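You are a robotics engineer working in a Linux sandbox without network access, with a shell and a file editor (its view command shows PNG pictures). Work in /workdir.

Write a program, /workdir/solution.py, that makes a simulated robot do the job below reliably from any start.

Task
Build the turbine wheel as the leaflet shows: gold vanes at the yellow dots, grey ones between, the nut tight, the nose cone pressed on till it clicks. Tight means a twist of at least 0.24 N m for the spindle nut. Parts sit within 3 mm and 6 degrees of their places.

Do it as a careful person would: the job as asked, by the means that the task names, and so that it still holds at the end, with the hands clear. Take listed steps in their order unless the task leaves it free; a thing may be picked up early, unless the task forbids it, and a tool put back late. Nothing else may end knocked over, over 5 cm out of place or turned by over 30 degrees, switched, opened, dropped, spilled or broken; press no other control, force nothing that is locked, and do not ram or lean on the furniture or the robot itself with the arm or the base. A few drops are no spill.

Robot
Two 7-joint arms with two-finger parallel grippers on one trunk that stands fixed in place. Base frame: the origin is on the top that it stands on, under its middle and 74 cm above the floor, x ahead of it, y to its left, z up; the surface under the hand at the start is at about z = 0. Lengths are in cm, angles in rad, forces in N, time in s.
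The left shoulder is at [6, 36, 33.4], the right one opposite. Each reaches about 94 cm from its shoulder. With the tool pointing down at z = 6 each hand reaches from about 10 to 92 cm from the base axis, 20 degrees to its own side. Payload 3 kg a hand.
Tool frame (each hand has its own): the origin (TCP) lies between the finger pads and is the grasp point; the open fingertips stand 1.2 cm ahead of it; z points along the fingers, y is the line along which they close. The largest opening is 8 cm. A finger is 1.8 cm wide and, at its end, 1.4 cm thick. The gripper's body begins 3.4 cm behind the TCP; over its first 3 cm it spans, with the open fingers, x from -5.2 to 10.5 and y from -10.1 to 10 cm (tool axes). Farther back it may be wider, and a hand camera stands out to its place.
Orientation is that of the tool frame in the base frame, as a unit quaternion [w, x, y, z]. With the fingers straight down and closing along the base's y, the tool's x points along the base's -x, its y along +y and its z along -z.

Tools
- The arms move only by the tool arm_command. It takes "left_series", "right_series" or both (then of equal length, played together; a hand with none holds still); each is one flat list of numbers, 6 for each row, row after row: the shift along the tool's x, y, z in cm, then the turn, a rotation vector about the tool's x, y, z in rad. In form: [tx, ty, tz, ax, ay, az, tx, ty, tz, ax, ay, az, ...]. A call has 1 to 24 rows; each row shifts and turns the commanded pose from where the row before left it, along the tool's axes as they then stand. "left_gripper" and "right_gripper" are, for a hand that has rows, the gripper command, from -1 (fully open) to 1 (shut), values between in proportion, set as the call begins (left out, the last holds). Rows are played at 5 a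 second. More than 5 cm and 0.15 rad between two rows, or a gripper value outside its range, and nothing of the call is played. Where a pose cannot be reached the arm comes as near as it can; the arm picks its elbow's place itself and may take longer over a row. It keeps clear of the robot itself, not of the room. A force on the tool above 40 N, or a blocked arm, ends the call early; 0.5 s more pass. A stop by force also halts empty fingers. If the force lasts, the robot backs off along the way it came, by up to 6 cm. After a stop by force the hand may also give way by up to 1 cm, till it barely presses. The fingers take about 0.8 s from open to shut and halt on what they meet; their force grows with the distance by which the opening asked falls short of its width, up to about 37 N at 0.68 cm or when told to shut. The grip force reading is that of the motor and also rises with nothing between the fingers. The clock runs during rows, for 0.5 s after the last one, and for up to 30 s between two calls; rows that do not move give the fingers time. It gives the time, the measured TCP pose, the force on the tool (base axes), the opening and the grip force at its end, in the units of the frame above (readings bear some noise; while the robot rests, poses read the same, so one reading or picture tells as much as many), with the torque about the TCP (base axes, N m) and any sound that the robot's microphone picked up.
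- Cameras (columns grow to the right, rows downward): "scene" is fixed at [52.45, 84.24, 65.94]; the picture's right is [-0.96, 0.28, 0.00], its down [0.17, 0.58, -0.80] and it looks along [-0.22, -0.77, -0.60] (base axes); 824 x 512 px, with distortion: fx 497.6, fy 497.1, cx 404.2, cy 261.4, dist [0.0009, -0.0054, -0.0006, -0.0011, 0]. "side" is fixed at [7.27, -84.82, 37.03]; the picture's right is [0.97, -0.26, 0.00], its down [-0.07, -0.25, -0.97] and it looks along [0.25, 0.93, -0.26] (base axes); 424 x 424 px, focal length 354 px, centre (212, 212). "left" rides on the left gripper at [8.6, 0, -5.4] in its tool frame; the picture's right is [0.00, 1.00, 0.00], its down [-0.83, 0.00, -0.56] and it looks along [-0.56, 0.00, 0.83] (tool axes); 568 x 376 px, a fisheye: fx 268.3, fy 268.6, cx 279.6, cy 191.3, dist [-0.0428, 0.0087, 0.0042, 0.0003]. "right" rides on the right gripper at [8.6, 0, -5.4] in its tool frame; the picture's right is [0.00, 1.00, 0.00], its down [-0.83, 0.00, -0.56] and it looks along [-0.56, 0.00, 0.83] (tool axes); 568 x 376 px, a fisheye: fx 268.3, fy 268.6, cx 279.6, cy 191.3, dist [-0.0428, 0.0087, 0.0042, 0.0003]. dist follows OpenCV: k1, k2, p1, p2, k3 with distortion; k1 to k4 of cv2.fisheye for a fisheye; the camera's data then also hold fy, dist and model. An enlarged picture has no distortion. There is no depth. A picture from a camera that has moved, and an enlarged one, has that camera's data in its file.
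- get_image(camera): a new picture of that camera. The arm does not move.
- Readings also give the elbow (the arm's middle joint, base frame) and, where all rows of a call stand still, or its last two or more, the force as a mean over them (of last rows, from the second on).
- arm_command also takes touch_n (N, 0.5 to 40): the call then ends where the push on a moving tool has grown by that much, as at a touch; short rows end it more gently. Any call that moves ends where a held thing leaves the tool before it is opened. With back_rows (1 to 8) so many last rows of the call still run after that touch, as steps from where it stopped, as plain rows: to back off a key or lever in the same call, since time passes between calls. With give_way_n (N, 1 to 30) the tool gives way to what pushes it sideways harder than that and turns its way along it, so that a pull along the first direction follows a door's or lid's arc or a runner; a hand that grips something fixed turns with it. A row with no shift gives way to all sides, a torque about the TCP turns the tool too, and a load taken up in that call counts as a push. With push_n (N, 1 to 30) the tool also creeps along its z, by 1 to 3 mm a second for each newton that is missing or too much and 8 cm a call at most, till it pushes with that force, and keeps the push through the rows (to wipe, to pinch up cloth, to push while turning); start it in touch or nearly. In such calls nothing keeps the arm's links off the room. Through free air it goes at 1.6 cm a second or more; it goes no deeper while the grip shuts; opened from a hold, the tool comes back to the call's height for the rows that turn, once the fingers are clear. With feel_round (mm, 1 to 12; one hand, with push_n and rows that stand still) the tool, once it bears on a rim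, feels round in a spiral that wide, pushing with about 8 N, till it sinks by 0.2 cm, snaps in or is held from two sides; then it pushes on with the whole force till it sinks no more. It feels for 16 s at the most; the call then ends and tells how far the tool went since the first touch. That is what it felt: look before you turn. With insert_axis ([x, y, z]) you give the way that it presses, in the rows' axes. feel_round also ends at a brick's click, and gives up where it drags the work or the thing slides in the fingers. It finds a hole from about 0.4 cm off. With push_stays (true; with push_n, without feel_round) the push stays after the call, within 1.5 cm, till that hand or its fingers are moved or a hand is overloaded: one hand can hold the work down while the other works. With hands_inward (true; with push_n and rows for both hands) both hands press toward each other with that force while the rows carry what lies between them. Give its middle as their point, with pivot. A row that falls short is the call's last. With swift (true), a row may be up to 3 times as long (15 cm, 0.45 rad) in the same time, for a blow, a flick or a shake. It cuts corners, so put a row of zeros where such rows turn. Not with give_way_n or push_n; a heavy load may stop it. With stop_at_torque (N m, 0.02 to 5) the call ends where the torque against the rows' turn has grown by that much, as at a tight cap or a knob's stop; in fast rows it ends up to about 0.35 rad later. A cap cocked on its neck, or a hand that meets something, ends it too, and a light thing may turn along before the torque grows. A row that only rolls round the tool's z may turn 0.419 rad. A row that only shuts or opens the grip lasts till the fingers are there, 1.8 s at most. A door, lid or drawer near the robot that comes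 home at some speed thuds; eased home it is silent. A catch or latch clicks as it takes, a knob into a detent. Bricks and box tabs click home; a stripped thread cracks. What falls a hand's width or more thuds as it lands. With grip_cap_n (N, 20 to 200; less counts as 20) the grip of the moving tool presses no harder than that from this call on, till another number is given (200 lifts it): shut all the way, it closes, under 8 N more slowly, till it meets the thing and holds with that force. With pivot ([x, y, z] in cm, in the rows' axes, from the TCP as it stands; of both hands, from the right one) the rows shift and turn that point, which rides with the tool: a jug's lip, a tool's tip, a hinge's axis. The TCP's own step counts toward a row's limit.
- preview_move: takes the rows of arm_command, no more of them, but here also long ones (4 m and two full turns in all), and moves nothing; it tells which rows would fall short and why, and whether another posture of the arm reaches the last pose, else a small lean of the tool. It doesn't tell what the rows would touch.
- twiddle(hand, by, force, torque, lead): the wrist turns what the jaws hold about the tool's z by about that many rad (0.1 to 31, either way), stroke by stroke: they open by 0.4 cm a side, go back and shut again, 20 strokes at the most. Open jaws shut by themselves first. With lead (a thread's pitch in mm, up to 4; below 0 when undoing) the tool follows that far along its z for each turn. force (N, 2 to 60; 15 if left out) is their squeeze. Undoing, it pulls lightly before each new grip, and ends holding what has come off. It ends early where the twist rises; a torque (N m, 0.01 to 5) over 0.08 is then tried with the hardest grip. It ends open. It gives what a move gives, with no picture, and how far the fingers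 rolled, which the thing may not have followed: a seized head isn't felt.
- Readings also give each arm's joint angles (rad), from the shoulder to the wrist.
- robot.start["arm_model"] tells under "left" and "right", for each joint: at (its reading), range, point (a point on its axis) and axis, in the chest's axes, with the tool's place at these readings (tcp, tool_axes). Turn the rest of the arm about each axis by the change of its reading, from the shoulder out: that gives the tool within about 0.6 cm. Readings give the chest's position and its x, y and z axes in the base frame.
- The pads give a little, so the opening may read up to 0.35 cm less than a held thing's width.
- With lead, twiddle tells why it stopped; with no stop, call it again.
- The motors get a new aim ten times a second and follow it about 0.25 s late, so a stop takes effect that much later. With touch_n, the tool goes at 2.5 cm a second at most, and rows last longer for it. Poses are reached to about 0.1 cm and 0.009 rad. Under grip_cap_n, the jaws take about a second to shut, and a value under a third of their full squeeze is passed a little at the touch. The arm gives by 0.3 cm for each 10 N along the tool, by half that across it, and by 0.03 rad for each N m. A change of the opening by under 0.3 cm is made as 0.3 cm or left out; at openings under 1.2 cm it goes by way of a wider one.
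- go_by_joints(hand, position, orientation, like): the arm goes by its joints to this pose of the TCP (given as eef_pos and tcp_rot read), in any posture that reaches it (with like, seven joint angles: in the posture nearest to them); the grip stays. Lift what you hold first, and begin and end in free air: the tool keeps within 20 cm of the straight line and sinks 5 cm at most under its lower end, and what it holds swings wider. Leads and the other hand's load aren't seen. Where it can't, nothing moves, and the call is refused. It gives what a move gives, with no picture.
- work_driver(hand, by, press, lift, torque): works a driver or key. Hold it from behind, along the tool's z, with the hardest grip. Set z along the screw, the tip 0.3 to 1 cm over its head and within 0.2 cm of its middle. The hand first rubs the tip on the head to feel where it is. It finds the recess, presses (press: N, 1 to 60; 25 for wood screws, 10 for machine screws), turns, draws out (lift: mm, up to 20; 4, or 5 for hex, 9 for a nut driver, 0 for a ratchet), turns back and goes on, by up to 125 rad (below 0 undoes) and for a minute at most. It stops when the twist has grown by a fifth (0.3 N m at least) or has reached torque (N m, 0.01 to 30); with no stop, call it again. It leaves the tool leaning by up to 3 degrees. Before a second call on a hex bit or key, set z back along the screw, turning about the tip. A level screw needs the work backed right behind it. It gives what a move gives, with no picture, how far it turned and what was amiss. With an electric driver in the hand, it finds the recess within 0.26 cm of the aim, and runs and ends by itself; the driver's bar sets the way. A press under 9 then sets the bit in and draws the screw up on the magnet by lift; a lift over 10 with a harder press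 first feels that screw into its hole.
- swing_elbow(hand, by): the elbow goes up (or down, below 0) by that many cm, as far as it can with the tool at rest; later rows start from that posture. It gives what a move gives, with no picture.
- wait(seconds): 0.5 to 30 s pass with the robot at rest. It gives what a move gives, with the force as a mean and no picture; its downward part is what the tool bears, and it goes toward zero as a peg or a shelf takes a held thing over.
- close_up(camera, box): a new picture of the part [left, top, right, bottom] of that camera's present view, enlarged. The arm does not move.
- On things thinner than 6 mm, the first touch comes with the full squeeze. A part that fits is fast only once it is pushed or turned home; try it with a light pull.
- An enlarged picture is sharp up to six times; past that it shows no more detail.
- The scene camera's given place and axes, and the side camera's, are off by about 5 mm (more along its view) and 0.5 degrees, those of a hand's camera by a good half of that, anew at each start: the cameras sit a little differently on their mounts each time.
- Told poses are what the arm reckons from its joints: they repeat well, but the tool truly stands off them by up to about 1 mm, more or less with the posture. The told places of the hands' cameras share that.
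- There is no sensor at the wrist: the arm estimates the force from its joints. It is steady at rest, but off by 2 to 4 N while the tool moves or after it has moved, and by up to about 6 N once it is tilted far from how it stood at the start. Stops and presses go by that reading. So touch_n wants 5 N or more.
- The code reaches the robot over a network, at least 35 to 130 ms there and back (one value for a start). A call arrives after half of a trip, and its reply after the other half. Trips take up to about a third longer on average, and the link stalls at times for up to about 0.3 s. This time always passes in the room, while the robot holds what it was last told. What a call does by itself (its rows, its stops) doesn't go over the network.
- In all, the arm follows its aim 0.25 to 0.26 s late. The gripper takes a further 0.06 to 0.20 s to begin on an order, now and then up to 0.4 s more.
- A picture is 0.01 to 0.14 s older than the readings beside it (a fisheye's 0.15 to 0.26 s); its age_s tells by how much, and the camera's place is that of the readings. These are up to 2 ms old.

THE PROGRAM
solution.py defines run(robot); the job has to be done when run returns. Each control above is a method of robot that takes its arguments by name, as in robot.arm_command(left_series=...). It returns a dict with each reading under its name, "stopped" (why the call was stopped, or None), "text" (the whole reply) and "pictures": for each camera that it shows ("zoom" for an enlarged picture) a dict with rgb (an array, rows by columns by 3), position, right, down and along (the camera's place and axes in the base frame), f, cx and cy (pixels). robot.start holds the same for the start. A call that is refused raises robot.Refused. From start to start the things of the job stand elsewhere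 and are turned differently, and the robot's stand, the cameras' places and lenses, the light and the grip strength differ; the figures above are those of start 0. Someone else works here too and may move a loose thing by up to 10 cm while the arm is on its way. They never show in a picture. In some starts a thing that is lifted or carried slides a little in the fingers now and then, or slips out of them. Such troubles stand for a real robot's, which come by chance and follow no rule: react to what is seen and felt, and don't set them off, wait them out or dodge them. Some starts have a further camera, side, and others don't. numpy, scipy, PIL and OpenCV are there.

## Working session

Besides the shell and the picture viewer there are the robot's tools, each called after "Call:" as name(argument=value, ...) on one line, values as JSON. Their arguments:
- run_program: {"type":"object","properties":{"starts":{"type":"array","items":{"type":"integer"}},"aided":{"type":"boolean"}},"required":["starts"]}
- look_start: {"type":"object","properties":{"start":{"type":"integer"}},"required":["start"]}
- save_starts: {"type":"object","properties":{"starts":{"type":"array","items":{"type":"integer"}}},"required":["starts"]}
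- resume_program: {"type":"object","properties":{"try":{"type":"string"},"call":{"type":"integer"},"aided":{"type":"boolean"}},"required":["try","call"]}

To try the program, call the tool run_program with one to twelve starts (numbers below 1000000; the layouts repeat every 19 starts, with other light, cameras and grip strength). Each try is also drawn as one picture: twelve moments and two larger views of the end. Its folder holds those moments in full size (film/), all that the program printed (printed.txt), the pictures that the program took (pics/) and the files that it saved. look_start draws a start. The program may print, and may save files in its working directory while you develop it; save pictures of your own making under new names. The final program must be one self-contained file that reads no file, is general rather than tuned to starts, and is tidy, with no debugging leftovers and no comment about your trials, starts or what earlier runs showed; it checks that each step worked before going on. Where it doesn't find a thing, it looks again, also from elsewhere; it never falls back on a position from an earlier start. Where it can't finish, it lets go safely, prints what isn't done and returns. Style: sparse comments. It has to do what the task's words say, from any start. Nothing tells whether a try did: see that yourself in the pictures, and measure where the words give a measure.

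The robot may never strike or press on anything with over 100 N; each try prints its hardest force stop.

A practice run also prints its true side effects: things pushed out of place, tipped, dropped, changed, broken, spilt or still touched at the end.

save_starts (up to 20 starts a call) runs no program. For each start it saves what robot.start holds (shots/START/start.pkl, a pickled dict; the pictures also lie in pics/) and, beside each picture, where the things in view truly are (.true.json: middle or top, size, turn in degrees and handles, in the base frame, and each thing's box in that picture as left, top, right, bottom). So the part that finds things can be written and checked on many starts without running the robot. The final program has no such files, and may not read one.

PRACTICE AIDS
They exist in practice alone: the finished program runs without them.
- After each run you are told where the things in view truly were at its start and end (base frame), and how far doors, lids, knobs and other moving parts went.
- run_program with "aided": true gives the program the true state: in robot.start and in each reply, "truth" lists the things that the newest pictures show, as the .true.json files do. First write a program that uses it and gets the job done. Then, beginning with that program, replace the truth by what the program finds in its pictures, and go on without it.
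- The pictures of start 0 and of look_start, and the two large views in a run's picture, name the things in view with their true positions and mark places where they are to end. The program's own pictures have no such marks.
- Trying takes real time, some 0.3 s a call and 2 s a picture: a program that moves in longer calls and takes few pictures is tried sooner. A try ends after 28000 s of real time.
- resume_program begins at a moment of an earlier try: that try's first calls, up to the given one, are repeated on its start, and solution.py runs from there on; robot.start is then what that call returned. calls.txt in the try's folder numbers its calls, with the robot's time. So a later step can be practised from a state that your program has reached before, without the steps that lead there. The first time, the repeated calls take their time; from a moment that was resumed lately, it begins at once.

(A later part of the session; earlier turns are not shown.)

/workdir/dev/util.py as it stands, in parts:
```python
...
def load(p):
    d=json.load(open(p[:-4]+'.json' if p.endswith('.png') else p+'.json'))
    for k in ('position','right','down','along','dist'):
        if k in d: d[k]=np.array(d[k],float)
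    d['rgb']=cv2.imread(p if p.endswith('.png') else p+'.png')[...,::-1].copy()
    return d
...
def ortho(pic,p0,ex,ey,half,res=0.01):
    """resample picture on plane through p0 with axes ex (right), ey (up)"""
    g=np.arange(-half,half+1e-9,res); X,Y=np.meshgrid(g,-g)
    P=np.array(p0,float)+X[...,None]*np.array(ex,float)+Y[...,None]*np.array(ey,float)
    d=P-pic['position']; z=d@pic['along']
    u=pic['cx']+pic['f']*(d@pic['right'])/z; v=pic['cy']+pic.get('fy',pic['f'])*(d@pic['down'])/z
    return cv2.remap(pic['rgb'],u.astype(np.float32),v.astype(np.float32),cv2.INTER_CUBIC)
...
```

```bash
mkdir -p /workdir/src; cd /workdir; cat > src/a_geom.py <<'EOF'
"""Builds the turbine wheel: sleeve, disc, gold vanes, grey vanes, cover, washer, nut, nose cone.

Lengths are in cm. A pose is a 4 x 4 matrix. All looking is done with the hand cameras, by
fitting the edges of a model of each part to enlarged pictures.
"""
import cv2
import numpy as np
from scipy.spatial.transform import Rotation

PI = np.pi


def pose(p=(0, 0, 0), turn=(0, 0, 0)):
    T = np.eye(4)
    T[:3, :3] = Rotation.from_rotvec(turn).as_matrix()
    T[:3, 3] = p
    return T


def flat(x, y, z=0.0, yaw=0.0):
    return pose((x, y, z), (0, 0, yaw))


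def inv(T):
    out = np.eye(4)
    out[:3, :3] = T[:3, :3].T
    out[:3, 3] = -T[:3, :3].T @ T[:3, 3]
    return out


def apply(T, P):
    return np.asarray(P, float) @ T[:3, :3].T + T[:3, 3]


def turn_of(T):
    return Rotation.from_matrix(T[:3, :3]).as_rotvec()


def yaw_of(T):
    return np.arctan2(T[1, 0], T[0, 0])


def tilt_of(T):
    return np.arccos(np.clip(T[2, 2], -1, 1))


def wrap(a, period=2 * PI):
    return (a + period / 2) % period - period / 2


def norm(v):
    return np.linalg.norm(v, axis=-1)


def raised(T, dz):
    return pose((0, 0, dz)) @ T


def polygon(r, n, phase=0.0):
    a = phase + 2 * PI * np.arange(n) / n
    return np.c_[r * np.cos(a), r * np.sin(a)]


def rectangle(x0, x1, y0, y1):
    return np.array([[x0, y0], [x1, y0], [x1, y1], [x0, y1]], float)


class Shape:
    """The edges of a part as sample points, and the solids that can hide them."""

    def __init__(self, gap):
        self.gap = gap
        self.points, self.tangents = np.zeros((0, 3)), np.zeros((0, 3))
        self.flanks, self.prisms, self.tubes = [], [], []

    def add(self, points, tangents):
        self.points = np.vstack([self.points, points])
        self.tangents = np.vstack([self.tangents, tangents])

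    def sample(self, a, b):
        a, b = np.array(a, float), np.array(b, float)
        n = max(1, int(round(norm(b - a) / self.gap)) - 1)
        return a + np.outer((np.arange(n) + 1) / (n + 1), b - a), np.tile((b - a) / norm(b - a), (n, 1))

    def line(self, a, b):
        self.add(*self.sample(a, b))

    def loop(self, corners, z):
        for a, b in zip(corners, np.roll(corners, -1, 0)):
            self.line([*a, z], [*b, z])

    def circle(self, r, z, centre=(0, 0)):
        c = polygon(1, max(12, int(2 * PI * r / self.gap)))
        self.add(np.c_[r * c + centre, np.full(len(c), z)], np.c_[-c[:, 1], c[:, 0], np.zeros(len(c))])

    def prism(self, corners, z0, z1, edges=True):
        side = np.roll(corners, -1, 0) - corners
        n = np.c_[side[:, 1], -side[:, 0]] / norm(side)[:, None]
        A = np.vstack([np.c_[n, np.zeros(len(n))], [0, 0, 1], [0, 0, -1]])
        self.prisms.append((A, np.r_[(n * corners).sum(1), z1, -z0]))
        if edges:
            self.loop(corners, z0)
            self.loop(corners, z1)
            for c in corners:
                self.line([*c, z0], [*c, z1])

    def tube(self, bore, r, z0, z1, rims=(0, 1), flank=True):
        self.tubes.append((bore, r, z0, z1))
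        for i in rims:
            self.circle(r, (z0, z1)[i])
        if flank:
            self.flanks.append((r, z0, r, z1))

    def hides(self, P, eye, margin=-0.004):
        """Which of the points P lie behind a solid, seen from eye (both in the part's frame)."""
        D = eye - P
        t0 = 0.04 / norm(D)
        hidden = np.zeros(len(P), bool)
        with np.errstate(divide='ignore', invalid='ignore'):
            for A, b in self.prisms:
                slope, room = D @ A.T + 1e-12, b + margin - P @ A.T
                t = room / slope
                enter = np.maximum(np.where(slope < 0, t, -np.inf).max(1), t0)
                hidden |= enter < np.minimum(np.where(slope > 0, t, np.inf).min(1), 1)
            for bore, r, z0, z1 in self.tubes:
                ta, tb = (z0 - margin - P[:, 2]) / D[:, 2], (z1 + margin - P[:, 2]) / D[:, 2]
                lo, hi = np.maximum(np.minimum(ta, tb), t0), np.minimum(np.maximum(ta, tb), 1)
                mid = np.clip(-(P[:, :2] * D[:, :2]).sum(1) / ((D[:, :2] ** 2).sum(1) + 1e-12), lo, hi)
                near, first, last = (norm(P[:, :2] + t[:, None] * D[:, :2]) for t in (mid, lo, hi))
                hidden |= (lo < hi) & (near < r + margin) & (np.maximum(first, last) > bore - margin)
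        return hidden

    def visible(self, eye):
        parts = [(self.points, self.tangents)]
        rho, phi = np.hypot(eye[0], eye[1]), np.arctan2(eye[1], eye[0])
        for r0, z0, r1, z1 in self.flanks:
            c = (r0 + (r1 - r0) / (z1 - z0) * (eye[2] - z0)) / max(rho, 1e-6)
            for a in (phi + np.arccos(c), phi - np.arccos(c)) if abs(c) < 1 else ():
                u = np.array([np.cos(a), np.sin(a)])
                parts.append(self.sample([*(r0 * u), z0], [*(r1 * u), z1]))
        P, T = np.vstack([p for p, _ in parts]), np.vstack([t for _, t in parts])
        keep = ~self.hides(P, eye)
        return P[keep], T[keep]
EOF
cat > dev/fitdev.py <<'EOF'
import sys,pickle
exec(open('/workdir/src/a_geom.py').read())
from scipy.optimize import least_squares
np.set_printoptions(precision=3,suppress=True,linewidth=170)
MOUNT=np.eye(4); MOUNT[:3,:3]=np.array([[0,1,0],[-0.8268,0,-0.5625],[-0.5625,0,0.8268]]).T; MOUNT[:3,3]=[8.6,0,-5.4]
def feat(rgb): return cv2.GaussianBlur(np.sqrt(rgb.astype(np.float32)+8)*16,(0,0),1.0)
def proj(c,Q): return np.c_[c['cx']+c['f']*Q[:,0]/Q[:,2],c['cy']+c['f']*Q[:,1]/Q[:,2]]
def measure(c,img,M,P,T,L):
    u=proj(c,apply(M,P)); t=proj(c,apply(M,P+0.01*T))-u; t/=norm(t)[:,None]; n=np.c_[-t[:,1],t[:,0]]
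    s=np.arange(-L-2,L+3); w=np.arange(-3,4,1.5)
    G=u[:,None,None]+s[None,:,None,None]*n[:,None,None]+w[None,None,:,None]*t[:,None,None]
    G=G.astype(np.float32).reshape(len(u),-1,2)
    pr=cv2.remap(img,G[...,0],G[...,1],cv2.INTER_LINEAR).reshape(len(u),len(s),len(w),3).mean(2)
    g=norm(pr[:,2:]-pr[:,:-2])/2
    pk=(g[:,1:-1]>=g[:,2:])&(g[:,1:-1]>g[:,:-2]); d=s[2:-2]
    sc=np.where(pk,g[:,1:-1],0)*np.exp(-0.5*(d/(0.6*L))**2); k=sc.argmax(1); i=np.arange(len(u))
    a,b,cc=g[i,k],g[i,k+1],g[i,k+2]
    off=d[k]+0.5*(a-cc)/np.minimum(a-2*b+cc,-1e-6)
    ok=(sc[i,k]>0)&(b>3)&(u.min(1)>L+4)&(u.max(1)<568-L-4)
    return u+off[:,None]*n,n,ok,np.minimum(b/10,1)
def draw(c,M,shape,name=None,sc=1):
    im=np.ascontiguousarray(c['rgb'][...,::-1]); P,T=shape.visible(inv(M)[:3,3])
    if sc!=1: im=cv2.resize(im,None,fx=sc,fy=sc,interpolation=cv2.INTER_CUBIC)
    for u in proj(c,apply(M,P)):
        u=(u+0.5)*sc-0.5
        cv2.circle(im,(int(u[0]*16),int(u[1]*16)),18,(0,0,255),-1,cv2.LINE_AA,4)
    return im
def told(c):
    T=np.eye(4); T[:3,:3]=np.array([c['right'],c['down'],c['along']]).T; T[:3,:3]=Rotation.from_matrix(T[:3,:3]).as_matrix(); T[:3,3]=c['position']; return T
def tool(d):
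    T=np.eye(4); T[:3,3]=d['pose'][0]; T[:3,:3]=told(d['pic'])[:3,:3]@MOUNT[:3,:3].T; return T
def bundle(views,x0,sig,place,make,Ls=(25,15,8,5,3,3)):
    """x dict; place(x,i)->model-to-camera; make(x,i)->Shape"""
    keys=list(x0); x=np.array([x0[k] for k in keys],float); x00=x.copy(); s=np.array([sig[k] for k in keys],float)
    imgs=[feat(v['rgb']) for v in views]
    X=lambda v: dict(zip(keys,v))
    for L in Ls:
        obs=[]
        for i,c in enumerate(views):
            M=place(X(x),i); sh=make(X(x),i); eye=inv(M)[:3,3]
            P,T=allpts(sh,eye); vis=~sh.hides(P,eye)&np.isfinite(P[:,0])
            tg,n,ok,w=measure(c,imgs[i],M,P[vis],T[vis],L)
            obs.append((np.flatnonzero(vis)[ok],tg[ok],n[ok],w[ok]))
        def res(v,per=False):
            r=[];cache={}
            for i,c in enumerate(views):
                M=place(X(v),i); sh=make(X(v),i,cache); P,_=allpts(sh,inv(M)[:3,3]); idx,tg,n,w=obs[i]
                r.append(((proj(c,apply(M,P[idx]))-tg)*n).sum(1))
            return r if per else np.concatenate(r)
        W=np.concatenate([o[3] for o in obs])
        r0=res(x); J=np.array([(res(x+1e-4*np.eye(len(x))[j])-r0)/1e-4 for j in range(len(x))]).T
        dx=np.zeros(len(x))
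        for it in range(15):
            r=r0+J@dx; w=W/(1+(r/max(0.7,L/5))**2)/4
            H=J.T@(J*w[:,None])+np.diag(1/s**2)
            dx=np.linalg.solve(H,-J.T@(w*r0)-(x-x00)/s**2)
        x=x+dx
    print('median res per view',np.array([np.median(np.abs(r)) for r in res(x,True)]))
    return X(x),X(np.sqrt(np.diag(np.linalg.inv(H))))
def allpts(sh,eye):
    parts=[(sh.points,sh.tangents)]; rho,phi=np.hypot(eye[0],eye[1]),np.arctan2(eye[1],eye[0])
    for r0,z0,r1,z1 in sh.flanks:
        c=(r0+(r1-r0)/(z1-z0)*(eye[2]-z0))/max(rho,1e-6)
        for sg in (1,-1):
            a=phi+sg*np.arccos(np.clip(c,-1,1)); u=np.array([np.cos(a),np.sin(a)])
            p,t=sh.sample([*(r0*u),z0],[*(r1*u),z1]); parts.append((p if abs(c)<1 else p*np.nan,t))
    return np.vstack([p for p,_ in parts]),np.vstack([t for _,t in parts])
class Fixed(Shape):
    "fixed sample counts so that dimensions can be varied"
    def sample(self,a,b):
        a,b=np.array(a,float),np.array(b,float); n=self.n
        return a+np.outer((np.arange(n)+1)/(n+1),b-a),np.tile((b-a)/norm(b-a),(n,1))
    def circle(self,r,z,centre=(0,0),n=60):
        c=polygon(1,n); self.add(np.c_[r*c+centre,np.full(n,z)],np.c_[-c[:,1],c[:,0],np.zeros(n)])
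    def __init__(s,n): Shape.__init__(s,1); s.n=n
def cached(f):
    def g(x,i,cache=None):
        if cache is None: return f(x)
        if 's' not in cache: cache['s']=f(x)
        return cache['s']
    return g
def show(x,e,skip=()): print({k:(round(float(x[k]),3),round(float(e[k]),3)) for k in x if not k.startswith(skip)})
D=pickle.load(open('/workdir/runs/006_start0/views.pkl','rb'))
EOF
cat > dev/f1.py <<'EOF'
exec(open('/workdir/dev/fitdev.py').read())
V=[d for d in D if d['name'] in('stand','spindle')]
@cached
def make(x):
    s=Fixed(8)
    s.tube(0,x['R'],0,x['H'],rims=(0,),flank=False); s.circle(x['Rt'],x['H'])
    s.tube(0,x['rb'],x['H'],x['hb'])
    hx=polygon(x['rh'],6); s.prism(hx,x['hb'],x['hh'],edges=False); s.loop(hx,x['hb']); s.loop(hx,x['hh'])
    for c in hx: s.line([*c,x['hb']],[*c,x['hh']])
    s.tube(0,x['rt'],x['hh']+0.2,12.4,rims=()); s.tube(0,x['rp'],12.6,x['hp'],rims=())
    for c in polygon(x['rs'],3,x['as']): s.circle(x['s'],x['zs'],c,n=16)
    return s
x0=dict(x=37.9,y=0.4,yaw=0,R=6.5,Rt=6.45,H=1.2,rb=1.9,hb=4.0,rh=1.1,hh=9.35,rt=0.6,rp=0.4,hp=13.5,rs=5.2,s=0.42,zs=1.3); x0['as']=PI
sig={k:0.2 for k in x0}; sig['x']=sig['y']=1
for h in 'lr':
    for j in range(6): x0[h+str(j)]=0; sig[h+str(j)]=0.3 if j<3 else 0.01
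for mode in ('told','tool'):
    def cam(x,i):
        h=V[i]['hand'][0]; dl=pose([x[h+str(j)] for j in range(3)],[x[h+str(j)] for j in range(3,6)])
        return (told(V[i]['pic']) if mode=='told' else tool(V[i])@MOUNT)@dl
    place=lambda x,i: inv(cam(x,i))@flat(x['x'],x['y'],0,x['yaw'])
    x,e=bundle([d['pic'] for d in V],x0,sig,place,make,Ls=(25,20,15,10,8,6))
    show(x,e)
    cv2.imwrite(f'/workdir/dev/{mode}.png',np.vstack([np.hstack([draw(V[i]['pic'],place(x,i),make(x,i)) for i in r]) for r in ([0,4,7],[8,10,14])]))
EOF
time python3 dev/f1.py
```

```text
median res per view [1.158 1.022 2.299 2.255 1.869 0.791 2.147 1.146 1.111 0.989 0.461 0.502 0.585 1.043 1.078 1.068]
{'x': (37.499, 0.003), 'y': (0.032, 0.002), 'yaw': (0.03, 0.008), 'R': (6.413, 0.014), 'Rt': (6.431, 0.011), 'H': (1.005, 0.015), 'rb': (1.852, 0.004), 'hb': (3.84, 0.012), 'rh': (1.061, 0.004), 'hh': (9.104, 0.014), 'rt': (0.571, 0.005), 'rp': (0.38, 0.005), 'hp': (13.5, 0.2), 'rs': (5.163, 0.01), 's': (0.167, 0.003), 'zs': (1.478, 0.015), 'as': (3.121, 0.008), 'l0': (-0.386, 0.013), 'l1': (-0.162, 0.036), 'l2': (0.374, 0.043), 'l3': (-0.001, 0.001), 'l4': (0.006, 0.0), 'l5': (-0.005, 0.001), 'r0': (-0.064, 0.022), 'r1': (-0.093, 0.034), 'r2': (0.81, 0.047), 'r3': (-0.008, 0.001), 'r4': (0.003, 0.001), 'r5': (-0.011, 0.001)}
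median res per view [0.511 0.373 0.421 0.488 0.688 0.769 0.429 0.679 0.619 0.513 0.403 0.296 0.363 0.255 0.332 0.46 ]
{'x': (37.509, 0.002), 'y': (0.024, 0.002), 'yaw': (0.005, 0.007), 'R': (6.48, 0.011), 'Rt': (6.493, 0.009), 'H': (1.036, 0.013), 'rb': (1.871, 0.004), 'hb': (3.952, 0.011), 'rh': (1.09, 0.003), 'hh': (9.259, 0.012), 'rt': (0.591, 0.004), 'rp': (0.399, 0.003), 'hp': (13.5, 0.2), 'rs': (5.209, 0.008), 's': (0.168, 0.003), 'zs': (1.524, 0.013), 'as': (3.136, 0.007), 'l0': (-0.126, 0.011), 'l1': (-0.013, 0.03), 'l2': (0.141, 0.035), 'l3': (0.001, 0.001), 'l4': (-0.001, 0.0), 'l5': (0.003, 0.001), 'r0': (0.098, 0.018), 'r1': (-0.037, 0.028), 'r2': (0.493, 0.038), 'r3': (-0.005, 0.001), 'r4': (-0.002, 0.001), 'r5': (-0.003, 0.001)}
real	0m5.736s
user	0m6.372s
sys	0m0.392s
```

View /workdir/dev/told.png

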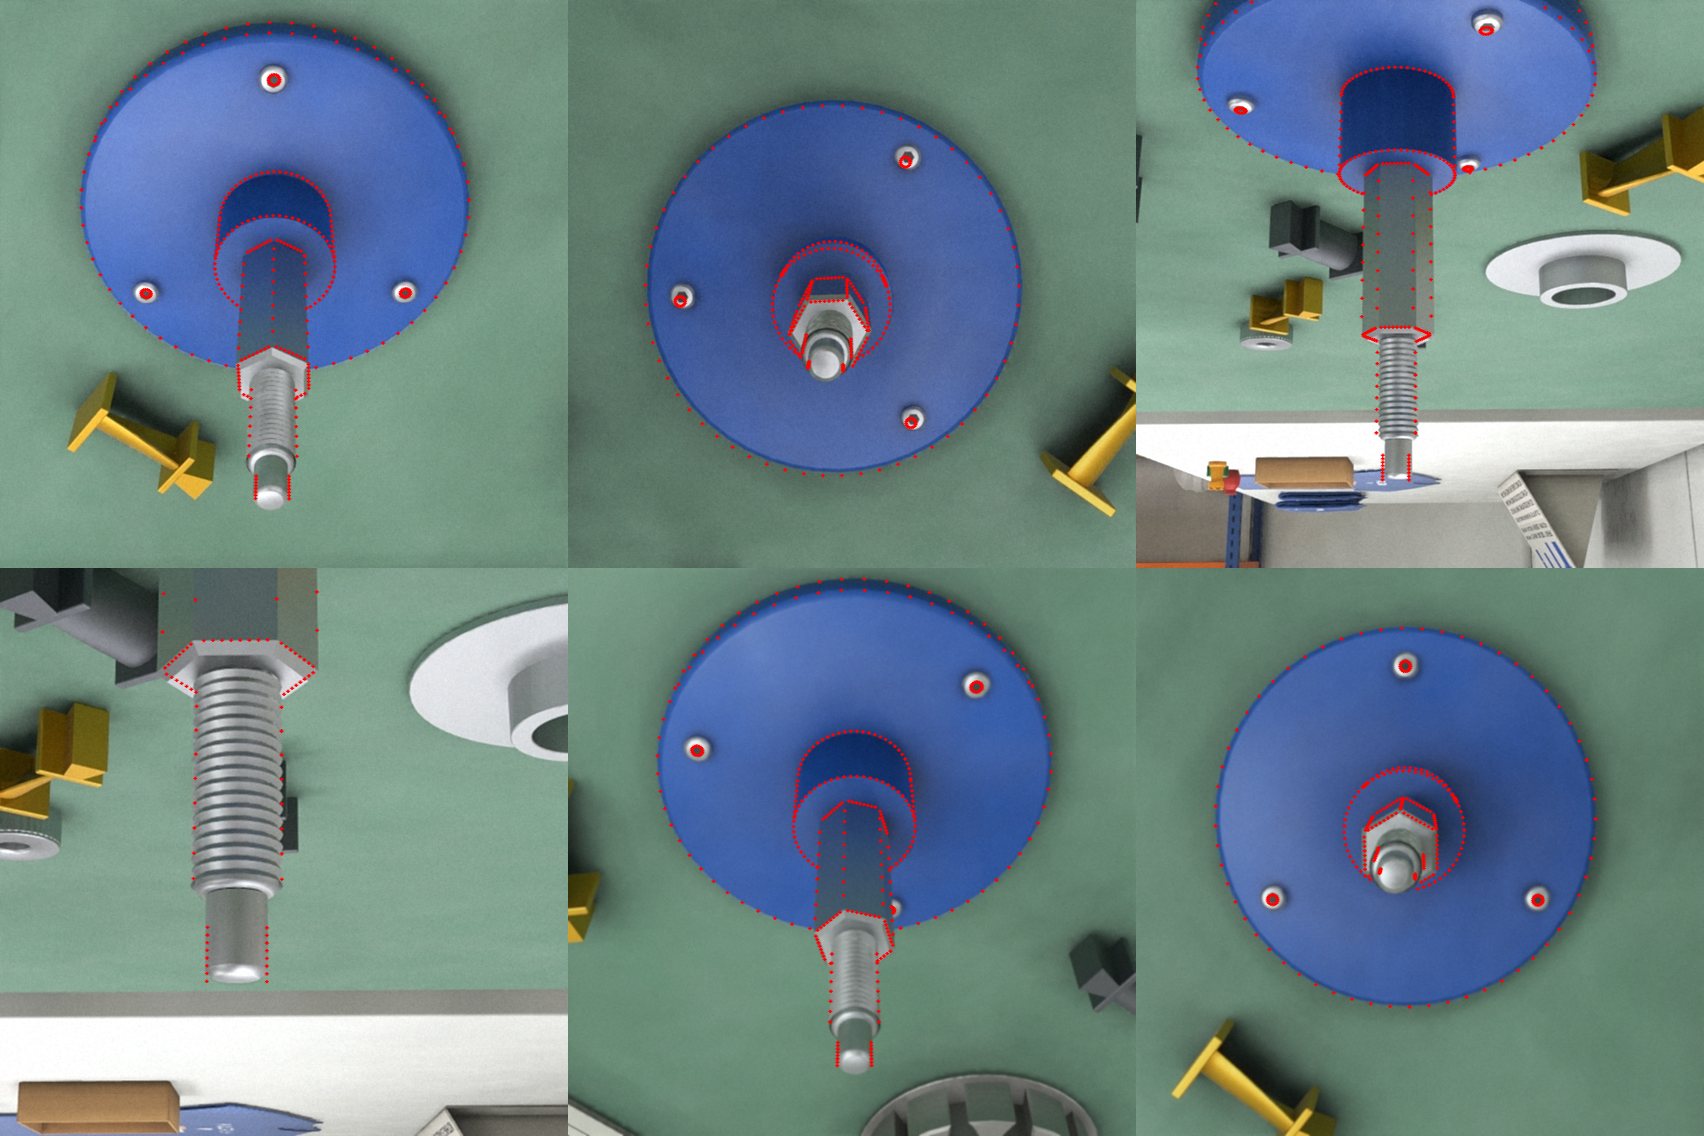

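```bash
cd /workdir; cat > dev/f2.py <<'EOF'
exec(open('/workdir/dev/fitdev.py').read())
import os
CAL={'l':pose([-0.126,-0.013,0.141],[0.001,-0.001,0.003]),'r':pose([0.098,-0.037,0.493],[-0.005,-0.002,-0.003])}
def go(V,make,x0,Ls=(25,15,10,6,4,3,3),fix=(),out=None,sc=1):
    sig={k:(1e-4 if k in fix else 0.2) for k in x0}
    for i in range(len(V)):
        for j in range(6): x0[f'_{i}{j}']=0; sig[f'_{i}{j}']=0.04 if j<3 else 0.001
    def place(x,i):
        return inv(tool(V[i])@MOUNT@CAL[V[i]['hand'][0]]@pose([x[f'_{i}{j}'] for j in range(3)],[x[f'_{i}{j}'] for j in range(3,6)]))@flat(x['x'],x['y'],x.get('z',0),x.get('yaw',0))
    x,e=bundle([d['pic'] for d in V],x0,sig,place,make,Ls=Ls); show(x,e,('_',))
    return [draw(V[i]['pic'],place(x,i),make(x,i),sc=sc) for i in range(len(V))]
def rot2(P,a): return np.array(P)@np.array([[np.cos(a),np.sin(a)],[-np.sin(a),np.cos(a)]])
@cached
def disc(x):
    s=Fixed(4)
    s.tube(0,x['R'],0,x['zf'],flank=False); s.tube(0,x['rh'],x['zf'],x['zh'],rims=(1,))
    s.loop(polygon(x['hex'],6,PI/6),x['zh'])
    c=np.cos(PI/12)
    s.loop(polygon(x['ai']/c,12,PI/12),x['zr']); s.loop(polygon(x['ao']/c,12,PI/12),x['zr'])
    s.tubes.append((x['ai']+0.05,x['ao'],x['zf'],x['zr']))
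    for p in polygon(x['rd'],6): s.circle(x['d'],x['zr'],p,n=12)
    for k in range(12):
        a=k*PI/6
        def tooth(x1,y1,x2,y2,rm):
            m=lambda p: rot2([p[0],-p[1]],PI/6)
            return rot2([[x1,y1],[x2,y2],rot2([rm,0],PI/12),m([x2,y2]),m([x1,y1])],a)
        lo=tooth(x['ao'],x['y1'],x['x2'],x['y2'],x['rm']); s.prism(lo,x['zf'],x['zc'],edges=False)
        for p in lo[[1,3]]: s.line([*p,x['zf']],[*p,x['zc']])
        for i in (0,1,2,3): s.line([*lo[i],x['zc']],[*lo[i+1],x['zc']])
        for i in (1,2): s.line([*lo[i],x['zf']],[*lo[i+1],x['zf']])
        hi=tooth(x['tx1'],x['ty1'],x['tx2'],x['ty2'],x['trm']); s.prism(hi,x['zc'],x['zt'],edges=False)
        s.loop(hi,x['zt'])
    return s
if __name__=='__main__':
  V=[d for d in D if d['name'] in('disc','slot')]
  ims=go(V,disc,dict(x=47.7,y=18.6,yaw=PI/2,R=5.6,zf=0.3,rh=1.65,zh=4.1,hex=1.13,ai=3.2,ao=4.0,zr=2.5,rd=3.6,d=0.35,y1=0.66,x2=5.15,y2=0.37,rm=5.15,zc=2.25,tx1=4.08,ty1=0.8,tx2=5.1,ty2=0.5,trm=5.1,zt=2.5),Ls=(12,10,8,6,4,3,3,3))
  cv2.imwrite('/workdir/dev/a.png',np.hstack([ims[i] for i in (1,5,6)]))
EOF
time python3 dev/f2.py
```

```text
median res per view [0.256 0.159 0.153 0.167 0.14  0.332 0.358]
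{'x': (47.732, 0.017), 'y': (18.65, 0.019), 'yaw': (1.579, 0.001), 'R': (5.597, 0.007), 'zf': (0.241, 0.013), 'rh': (1.693, 0.004), 'zh': (4.109, 0.012), 'hex': (1.13, 0.006), 'ai': (3.205, 0.005), 'ao': (3.97, 0.005), 'zr': (2.516, 0.012), 'rd': (3.618, 0.005), 'd': (0.326, 0.003), 'y1': (0.879, 0.015), 'x2': (5.206, 0.006), 'y2': (0.37, 0.004), 'rm': (5.064, 0.011), 'zc': (2.307, 0.013), 'tx1': (4.145, 0.006), 'ty1': (0.768, 0.006), 'tx2': (5.081, 0.007), 'ty2': (0.503, 0.006), 'trm': (5.123, 0.007), 'zt': (2.513, 0.011)}
real	0m5.775s
user	0m6.784s
sys	0m0.132s
```

View /workdir/dev/a.png

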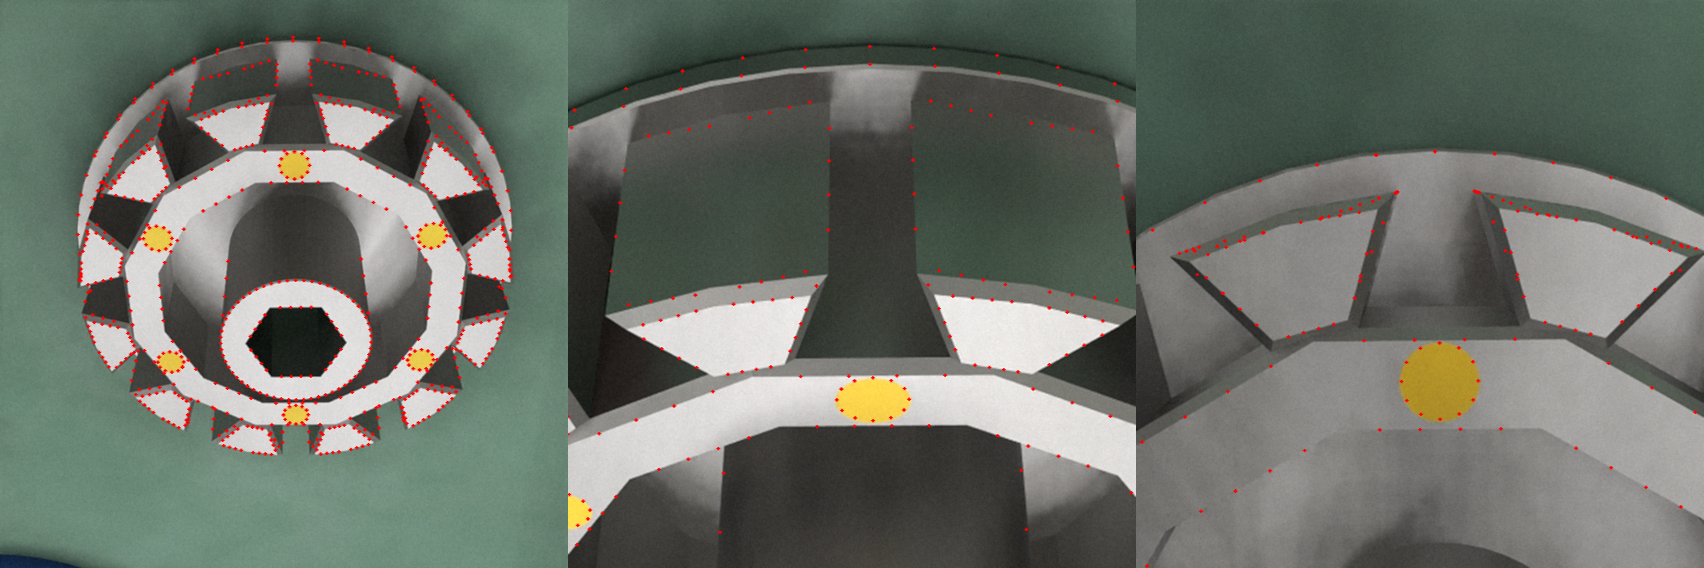

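```bash
cd /workdir; cat > dev/f3.py <<'EOF'
__name__='x'
exec(open('/workdir/dev/f2.py').read())
@cached
def disc2(x):
    s=Fixed(4)
    s.tube(0,x['R'],0,x['zf'],flank=False); s.tube(0,x['rh'],x['zf'],x['zh'],rims=(1,))
    c=np.cos(PI/12)
    s.loop(polygon(x['ai']/c,12,PI/12),x['zr']); s.loop(polygon(x['ao']/c,12,PI/12),x['zr'])
    s.tubes.append((x['ai']+0.05,x['ao'],x['zf'],x['zr']))
    for p in polygon(x['rd'],6): s.circle(x['d'],x['zr'],p,n=12)
    for k in range(12):
        a=k*PI/6
        def tooth(x1,y1,x2,y2,rm):
            m=lambda p: rot2([p[0],-p[1]],PI/6)
            return rot2([[x1,y1],[x2,y2],rot2([rm,0],PI/12),m([x2,y2]),m([x1,y1])],a)
        lo=tooth(x['x1'],x['y1'],x['x2'],x['y2'],x['rm']); s.prism(lo,x['zf'],x['zc'],edges=False)
        s.line([*rot2([x['x1'],-0.6],a),x['zc']],[*rot2([x['x1'],0.6],a),x['zc']])
        for p in lo[[1,3]]: s.line([*p,x['zf']],[*p,x['zc']])
        for i in (0,1,2,3): s.line([*lo[i],x['zc']],[*lo[i+1],x['zc']])
        hi=tooth(x['tx1'],x['ty1'],x['tx2'],x['ty2'],x['trm']); s.prism(hi,x['zc'],x['zt'],edges=False)
        s.loop(hi,x['zt'])
    return s
V=[d for d in D if d['name'] in('disc','slot')]
go(V,disc2,dict(x=47.73,y=18.65,yaw=1.579,R=5.6,zf=0.3,rh=1.7,zh=4.1,ai=3.2,ao=3.97,zr=2.5,rd=3.62,d=0.325,x1=4.1,y1=0.67,x2=5.2,y2=0.37,rm=5.24,zc=2.3,tx1=4.14,ty1=0.77,tx2=5.08,ty2=0.5,trm=5.12,zt=2.5),Ls=(3,3,3,2,2,2))
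@cached
def vane(x):
    s=Fixed(8)
    s.prism(np.array([[x['x0'],-x['w0']],[x['x1'],-x['w1']],[x['x1'],x['w1']],[x['x0'],x['w0']]]),x['zb'],x['zr'])
    s.prism(rectangle(x['x1'],x['x2'],-x['wp'],x['wp']),0,x['zp'])
    s.prism(rectangle(x['x3'],2.75,-x['ws'],x['ws']),0,x['zs'])
    s.prism(np.array([[x['x2'],-0.45],[x['x3'],-0.65],[x['x3'],0.65],[x['x2'],0.45]]),0.3,1.9,edges=False)
    return s
v0=dict(x0=-2.75,w0=0.63,x1=-1.55,w1=0.32,x2=-1.25,wp=1.15,x3=2.45,ws=1.3,zb=0,zr=2.2,zp=2.2,zs=2.2)
V=[d for d in D if d['name']=='gold']; V.pop(2)
a=go(V,vane,dict(x=35,y=28.6,yaw=0.94,**v0),Ls=(15,10,8,6,4,3,3))
V=[d for d in D if d['name']=='grey']; V.pop(2)
b=go(V,vane,dict(x=37.2,y=-29.1,yaw=-1.5,**v0),Ls=(15,10,8,6,4,3,3))
@cached
def ring(x):
    s=Fixed(6); s.tube(x['b'],x['r'],0,x['h']); s.circle(x['b'],x['h']-x['c']); s.circle(x['b'],x['c']); return s
c=go([d for d in D if d['name']=='sleeve'],ring,dict(x=45.7,y=44.4,b=1.13,r=1.9,h=1.6,c=0.1),Ls=(12,8,6,4,3))
@cached
def cover(x):
    s=Fixed(6); s.tube(x['b'],x['R'],0,x['t'],flank=False); s.tube(x['b'],x['r'],x['t'],x['h']); s.circle(x['b'],x['h']); s.circle(x['b'],0); return s
d=go([d for d in D if d['name']=='cover'],cover,dict(x=47.4,y=-20.4,b=1.78,r=2.4,h=1.9,R=5.4,t=0.3),Ls=(12,8,6,4,3))
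@cached
def cone(x):
    s=Fixed(6); s.tube(0,x['r0'],0,1.1,rims=(0,))
    s.flanks+=[(x['r0'],x['z1'],x['r2'],2.35),(x['r2'],2.35,x['r3'],3.45),(x['r3'],3.45,x['r4'],x['z4'])]; s.circle(x['r4'],x['z4']); return s
e=go([d for d in D if d['name']=='cone'],cone,dict(x=39.2,y=36.7,r0=1.8,z1=1.2,r2=1.5,r3=0.95,r4=0.25,z4=4.3),Ls=(25,15,12,8,6,4,3),fix=('r0',))
cv2.imwrite('/workdir/dev/a.png',np.vstack([np.hstack([a[1],a[3],b[2]]),np.hstack([c[0],d[0],e[0]])]))
EOF
time python3 dev/f3.py
```

```text
median res per view [0.188 0.131 0.128 0.154 0.14  0.297 0.352]
{'x': (47.728, 0.017), 'y': (18.675, 0.019), 'yaw': (1.579, 0.001), 'R': (5.586, 0.007), 'zf': (0.3, 0.012), 'rh': (1.69, 0.003), 'zh': (4.149, 0.011), 'ai': (3.198, 0.004), 'ao': (3.961, 0.005), 'zr': (2.564, 0.011), 'rd': (3.61, 0.005), 'd': (0.325, 0.003), 'x1': (4.055, 0.006), 'y1': (0.688, 0.006), 'x2': (5.189, 0.006), 'y2': (0.366, 0.003), 'rm': (5.198, 0.008), 'zc': (2.427, 0.01), 'tx1': (4.135, 0.005), 'ty1': (0.766, 0.006), 'tx2': (5.069, 0.007), 'ty2': (0.503, 0.006), 'trm': (5.112, 0.007), 'zt': (2.561, 0.01)}
median res per view [0.289 0.247 0.396 0.298]
{'x': (34.937, 0.022), 'y': (28.553, 0.023), 'yaw': (0.95, 0.001), 'x0': (-2.721, 0.011), 'w0': (0.636, 0.005), 'x1': (-1.516, 0.01), 'w1': (0.315, 0.008), 'x2': (-1.256, 0.009), 'wp': (1.143, 0.004), 'x3': (2.431, 0.006), 'ws': (1.292, 0.003), 'zb': (0.094, 0.02), 'zr': (2.153, 0.009), 'zp': (2.135, 0.009), 'zs': (2.139, 0.008)}
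median res per view [0.232 0.272 0.324]
{'x': (37.226, 0.026), 'y': (-29.051, 0.029), 'yaw': (-1.493, 0.001), 'x0': (-2.731, 0.018), 'w0': (0.635, 0.006), 'x1': (-1.511, 0.016), 'w1': (0.305, 0.01), 'x2': (-1.239, 0.016), 'wp': (1.147, 0.004), 'x3': (2.44, 0.009), 'ws': (1.299, 0.004), 'zb': (0.012, 0.037), 'zr': (2.168, 0.013), 'zp': (2.165, 0.013), 'zs': (2.154, 0.01)}
median res per view [0.182 0.162]
{'x': (45.667, 0.031), 'y': (44.396, 0.038), 'b': (1.145, 0.004), 'r': (1.882, 0.005), 'h': (1.603, 0.008), 'c': (0.102, 0.007)}
median res per view [0.367 0.279]
{'x': (47.426, 0.032), 'y': (-20.221, 0.039), 'b': (1.781, 0.007), 'r': (2.41, 0.008), 'h': (1.619, 0.012), 'R': (5.484, 0.01), 't': (0.012, 0.012)}
median res per view [0.125]
{'x': (38.951, 0.044), 'y': (36.183, 0.061), 'r0': (1.8, 0.0), 'z1': (1.204, 0.055), 'r2': (1.487, 0.015), 'r3': (0.867, 0.019), 'r4': (0.002, 0.007), 'z4': (4.083, 0.014)}
real	0m5.581s
user	0m6.930s
sys	0m0.112s
```

View /workdir/dev/a.png

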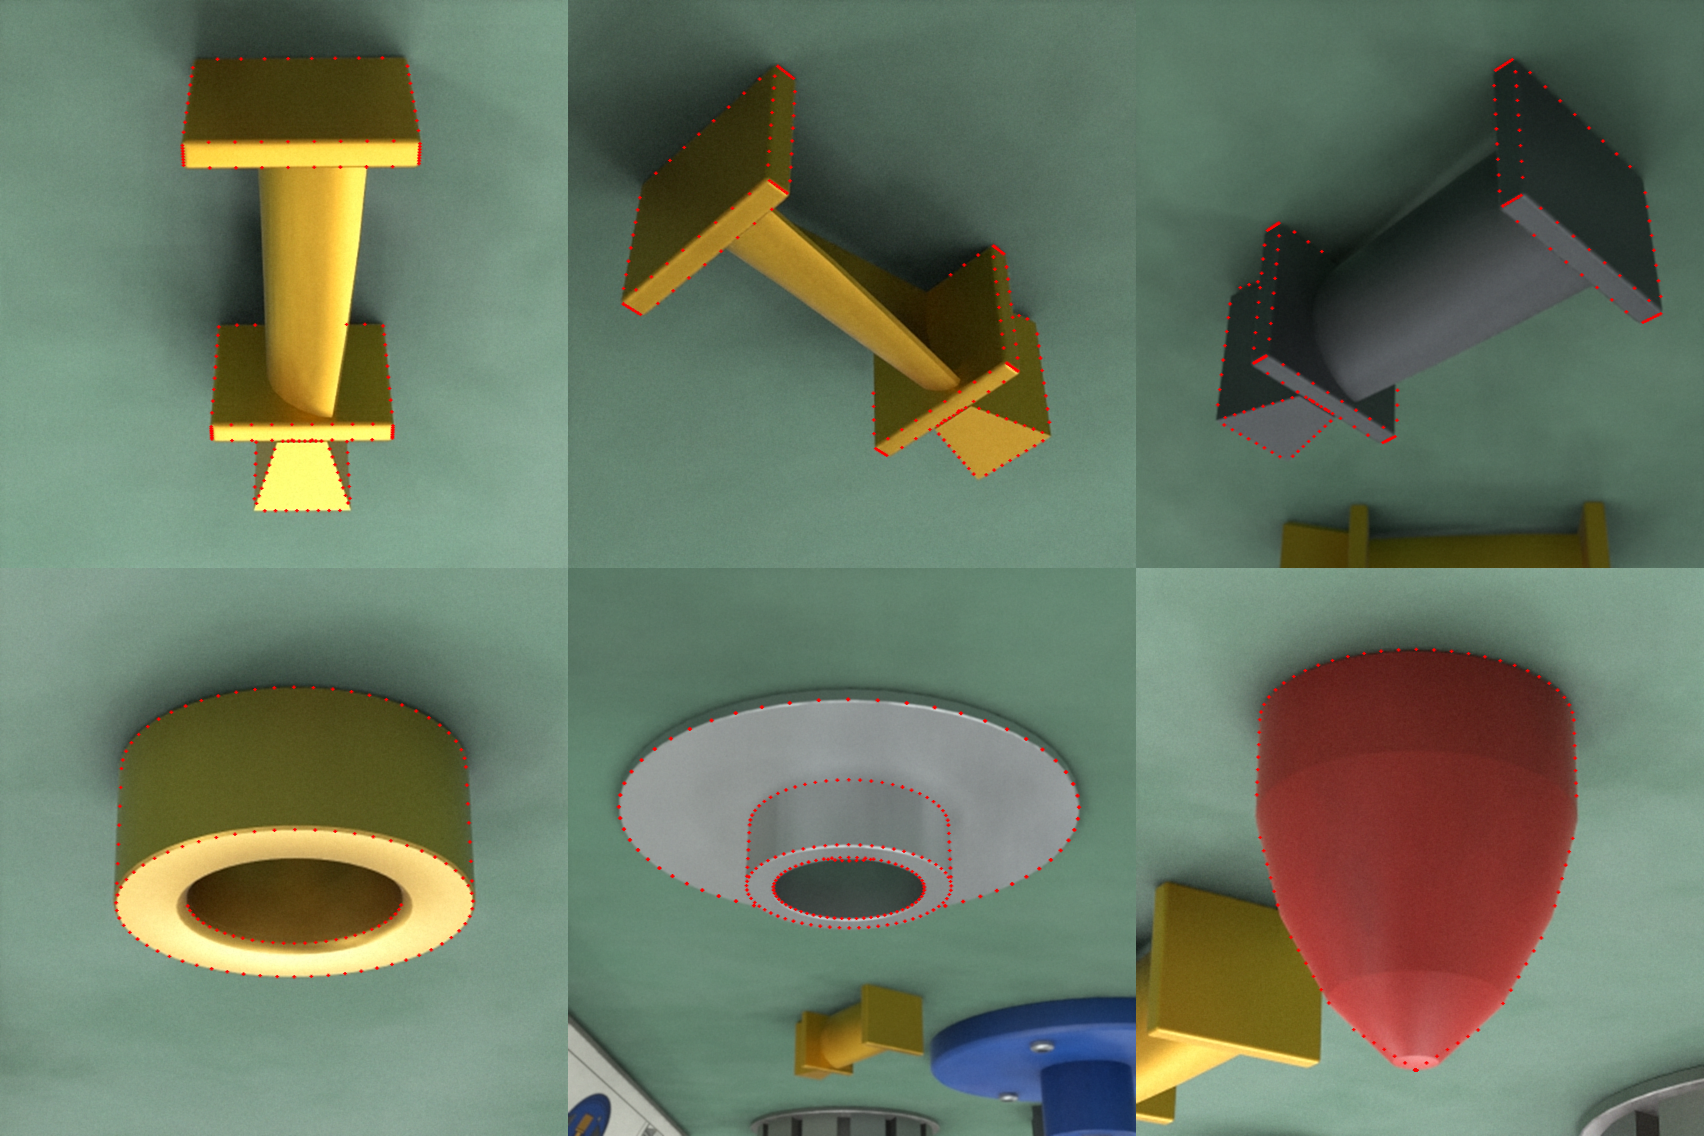

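```bash
cd /workdir; cat > dev/lay.py <<'EOF'
import sys; sys.path.insert(0,'dev')
from util import *
import pickle
S=4
tiles=[]; out={}
for i in range(19):
    T=json.load(open(f'shots/{i}/pics/000_scene.true.json'))['things']
    p=load(f'shots/{i}/pics/000_scene')
    o=ortho(p,[35,0,0.8],[0,-1,0],[1,0,0],70,0.25)
    f=o.astype(float); blue=((f[...,2]>1.5*f[...,0])&(f[...,2]>1.25*f[...,1])).astype(np.uint8)
    k=cv2.getStructuringElement(cv2.MORPH_ELLIPSE,(51,51)).astype(np.float32); sc=cv2.filter2D(blue.astype(np.float32),-1,k); sc[:200]=0; sc[330:]=0
    v,u=np.unravel_index(sc.argmax(),sc.shape); st=np.array([35+70-v*0.25,70-u*0.25])
    im=np.ascontiguousarray(o[...,::-1]); px=lambda x,y:(int((70-y)*4),int((105-x)*4))
    cv2.circle(im,px(*st),39,(255,255,0),1)
    for s in (1,-1): cv2.circle(im,px(6,36*s),40,(0,0,255),2); cv2.circle(im,px(6,36*s),108,(0,0,255),1)
    vs=[]
    for t in T:
        x,y,_=t['centre']; a=np.radians(t['yaw'])
        if 'vane' in t['name']:
            cv2.arrowedLine(im,px(x,y),px(x+6*np.cos(a),y+6*np.sin(a)),(0,255,255) if 'gold' in t['name'] else (255,255,255),2,tipLength=0.3)
            vs.append((np.hypot(x-st[0],y-st[1]),min(np.hypot(x-6,y-36),np.hypot(x-6,y+36)),t['yaw'],np.sign(y-st[1])))
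        else: cv2.circle(im,px(x,y),int(t['size'][0]*2),(255,0,255),2)
    vs=np.array(vs); print(i,st,'near stand',np.sort(vs[:,0])[:4].round(1),'near base',np.sort(vs[:,1])[:3].round(1),'yaw',np.abs(vs[:,2]).min(),np.abs(vs[:,2]).max(),(np.sign(vs[:,2])==vs[:,3]).sum())
    cv2.putText(im,str(i),(5,150),0,0.8,(0,255,255),2)
    tiles.append(cv2.resize(im[120:430],None,fx=0.85,fy=0.85,interpolation=cv2.INTER_AREA)); out[i]=dict(stand=st,things=T)
tiles.append(tiles[0]*0)
cv2.imwrite('dev/a.png',np.vstack([np.hstack(tiles[j*4:j*4+4]) for j in range(5)]))
pickle.dump(out,open('dev/layouts.pkl','wb'))
EOF
python3 dev/lay.py
```

```text
0 [39.   1.5] near stand [10.7 13.1 15.  15.6] near base [21.2 25.4 26.9] yaw 54.0 128.0 12
1 [37.  0.] near stand [12.6 13.3 13.7 14.5] near base [16.3 23.8 24.2] yaw 31.0 124.0 10
2 [38.25 -3.5 ] near stand [ 9.9 14.1 15.  18.2] near base [20.5 21.5 25.8] yaw 7.0 114.0 11
3 [38.   -0.25] near stand [12.3 13.4 14.3 15.2] near base [22.3 24.7 26.2] yaw 54.0 109.0 10
4 [37.25 10.  ] near stand [12.3 15.6 15.7 17. ] near base [20.3 24.6 26.4] yaw 15.0 160.0 10
5 [36.25 11.25] near stand [13.7 17.1 17.3 18.6] near base [19.5 24.4 27.9] yaw 2.0 149.0 10
6 [36.   -1.25] near stand [12.1 12.2 12.8 14.5] near base [18.1 19.6 27.2] yaw 28.0 119.0 10
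7 [27.25  0.  ] near stand [12.2 13.4 14.4 16.9] near base [13.4 16.4 18.1] yaw 55.0 132.0 12
8 [31.5 -4.5] near stand [13.5 13.5 14.1 16.3] near base [21.2 24.8 25.5] yaw 9.0 133.0 10
9 [37.25 -5.75] near stand [11.4 11.4 13.8 16.9] near base [22.6 24.8 25.2] yaw 60.0 109.0 12
10 [36.75  0.25] near stand [11.3 13.3 15.3 15.8] near base [22.4 27.  27. ] yaw 58.0 158.0 11
11 [32.   25.25] near stand [10.2 11.1 11.5 18.8] near base [11.4 13.4 18. ] yaw 70.0 130.0 11
12 [37.    0.75] near stand [12.5 14.1 14.3 14.9] near base [20.2 25.5 26. ] yaw 25.0 101.0 11
13 [32.  5.] near stand [13.  14.6 18.7 18.9] near base [13.9 18.8 20.8] yaw 55.0 179.0 11
14 [37.25 -9.5 ] near stand [10.8 12.  16.2 16.6] near base [15.2 19.3 21.8] yaw 4.0 167.0 9
15 [35.25 23.5 ] near stand [13.2 17.5 18.1 18.7] near base [11.4 13.4 21. ] yaw 58.0 117.0 12
16 [ 36.5  -10.75] near stand [12.6 14.  15.7 16.7] near base [15.4 21.6 25. ] yaw 42.0 174.0 11
17 [37.5  -0.75] near stand [11.3 12.8 16.4 17.5] near base [15.9 17.1 26.4] yaw 52.0 172.0 11
18 [36.75  0.5 ] near stand [11.7 11.8 13.2 15.1] near base [18.1 19.3 29.1] yaw 51.0 109.0 11
```

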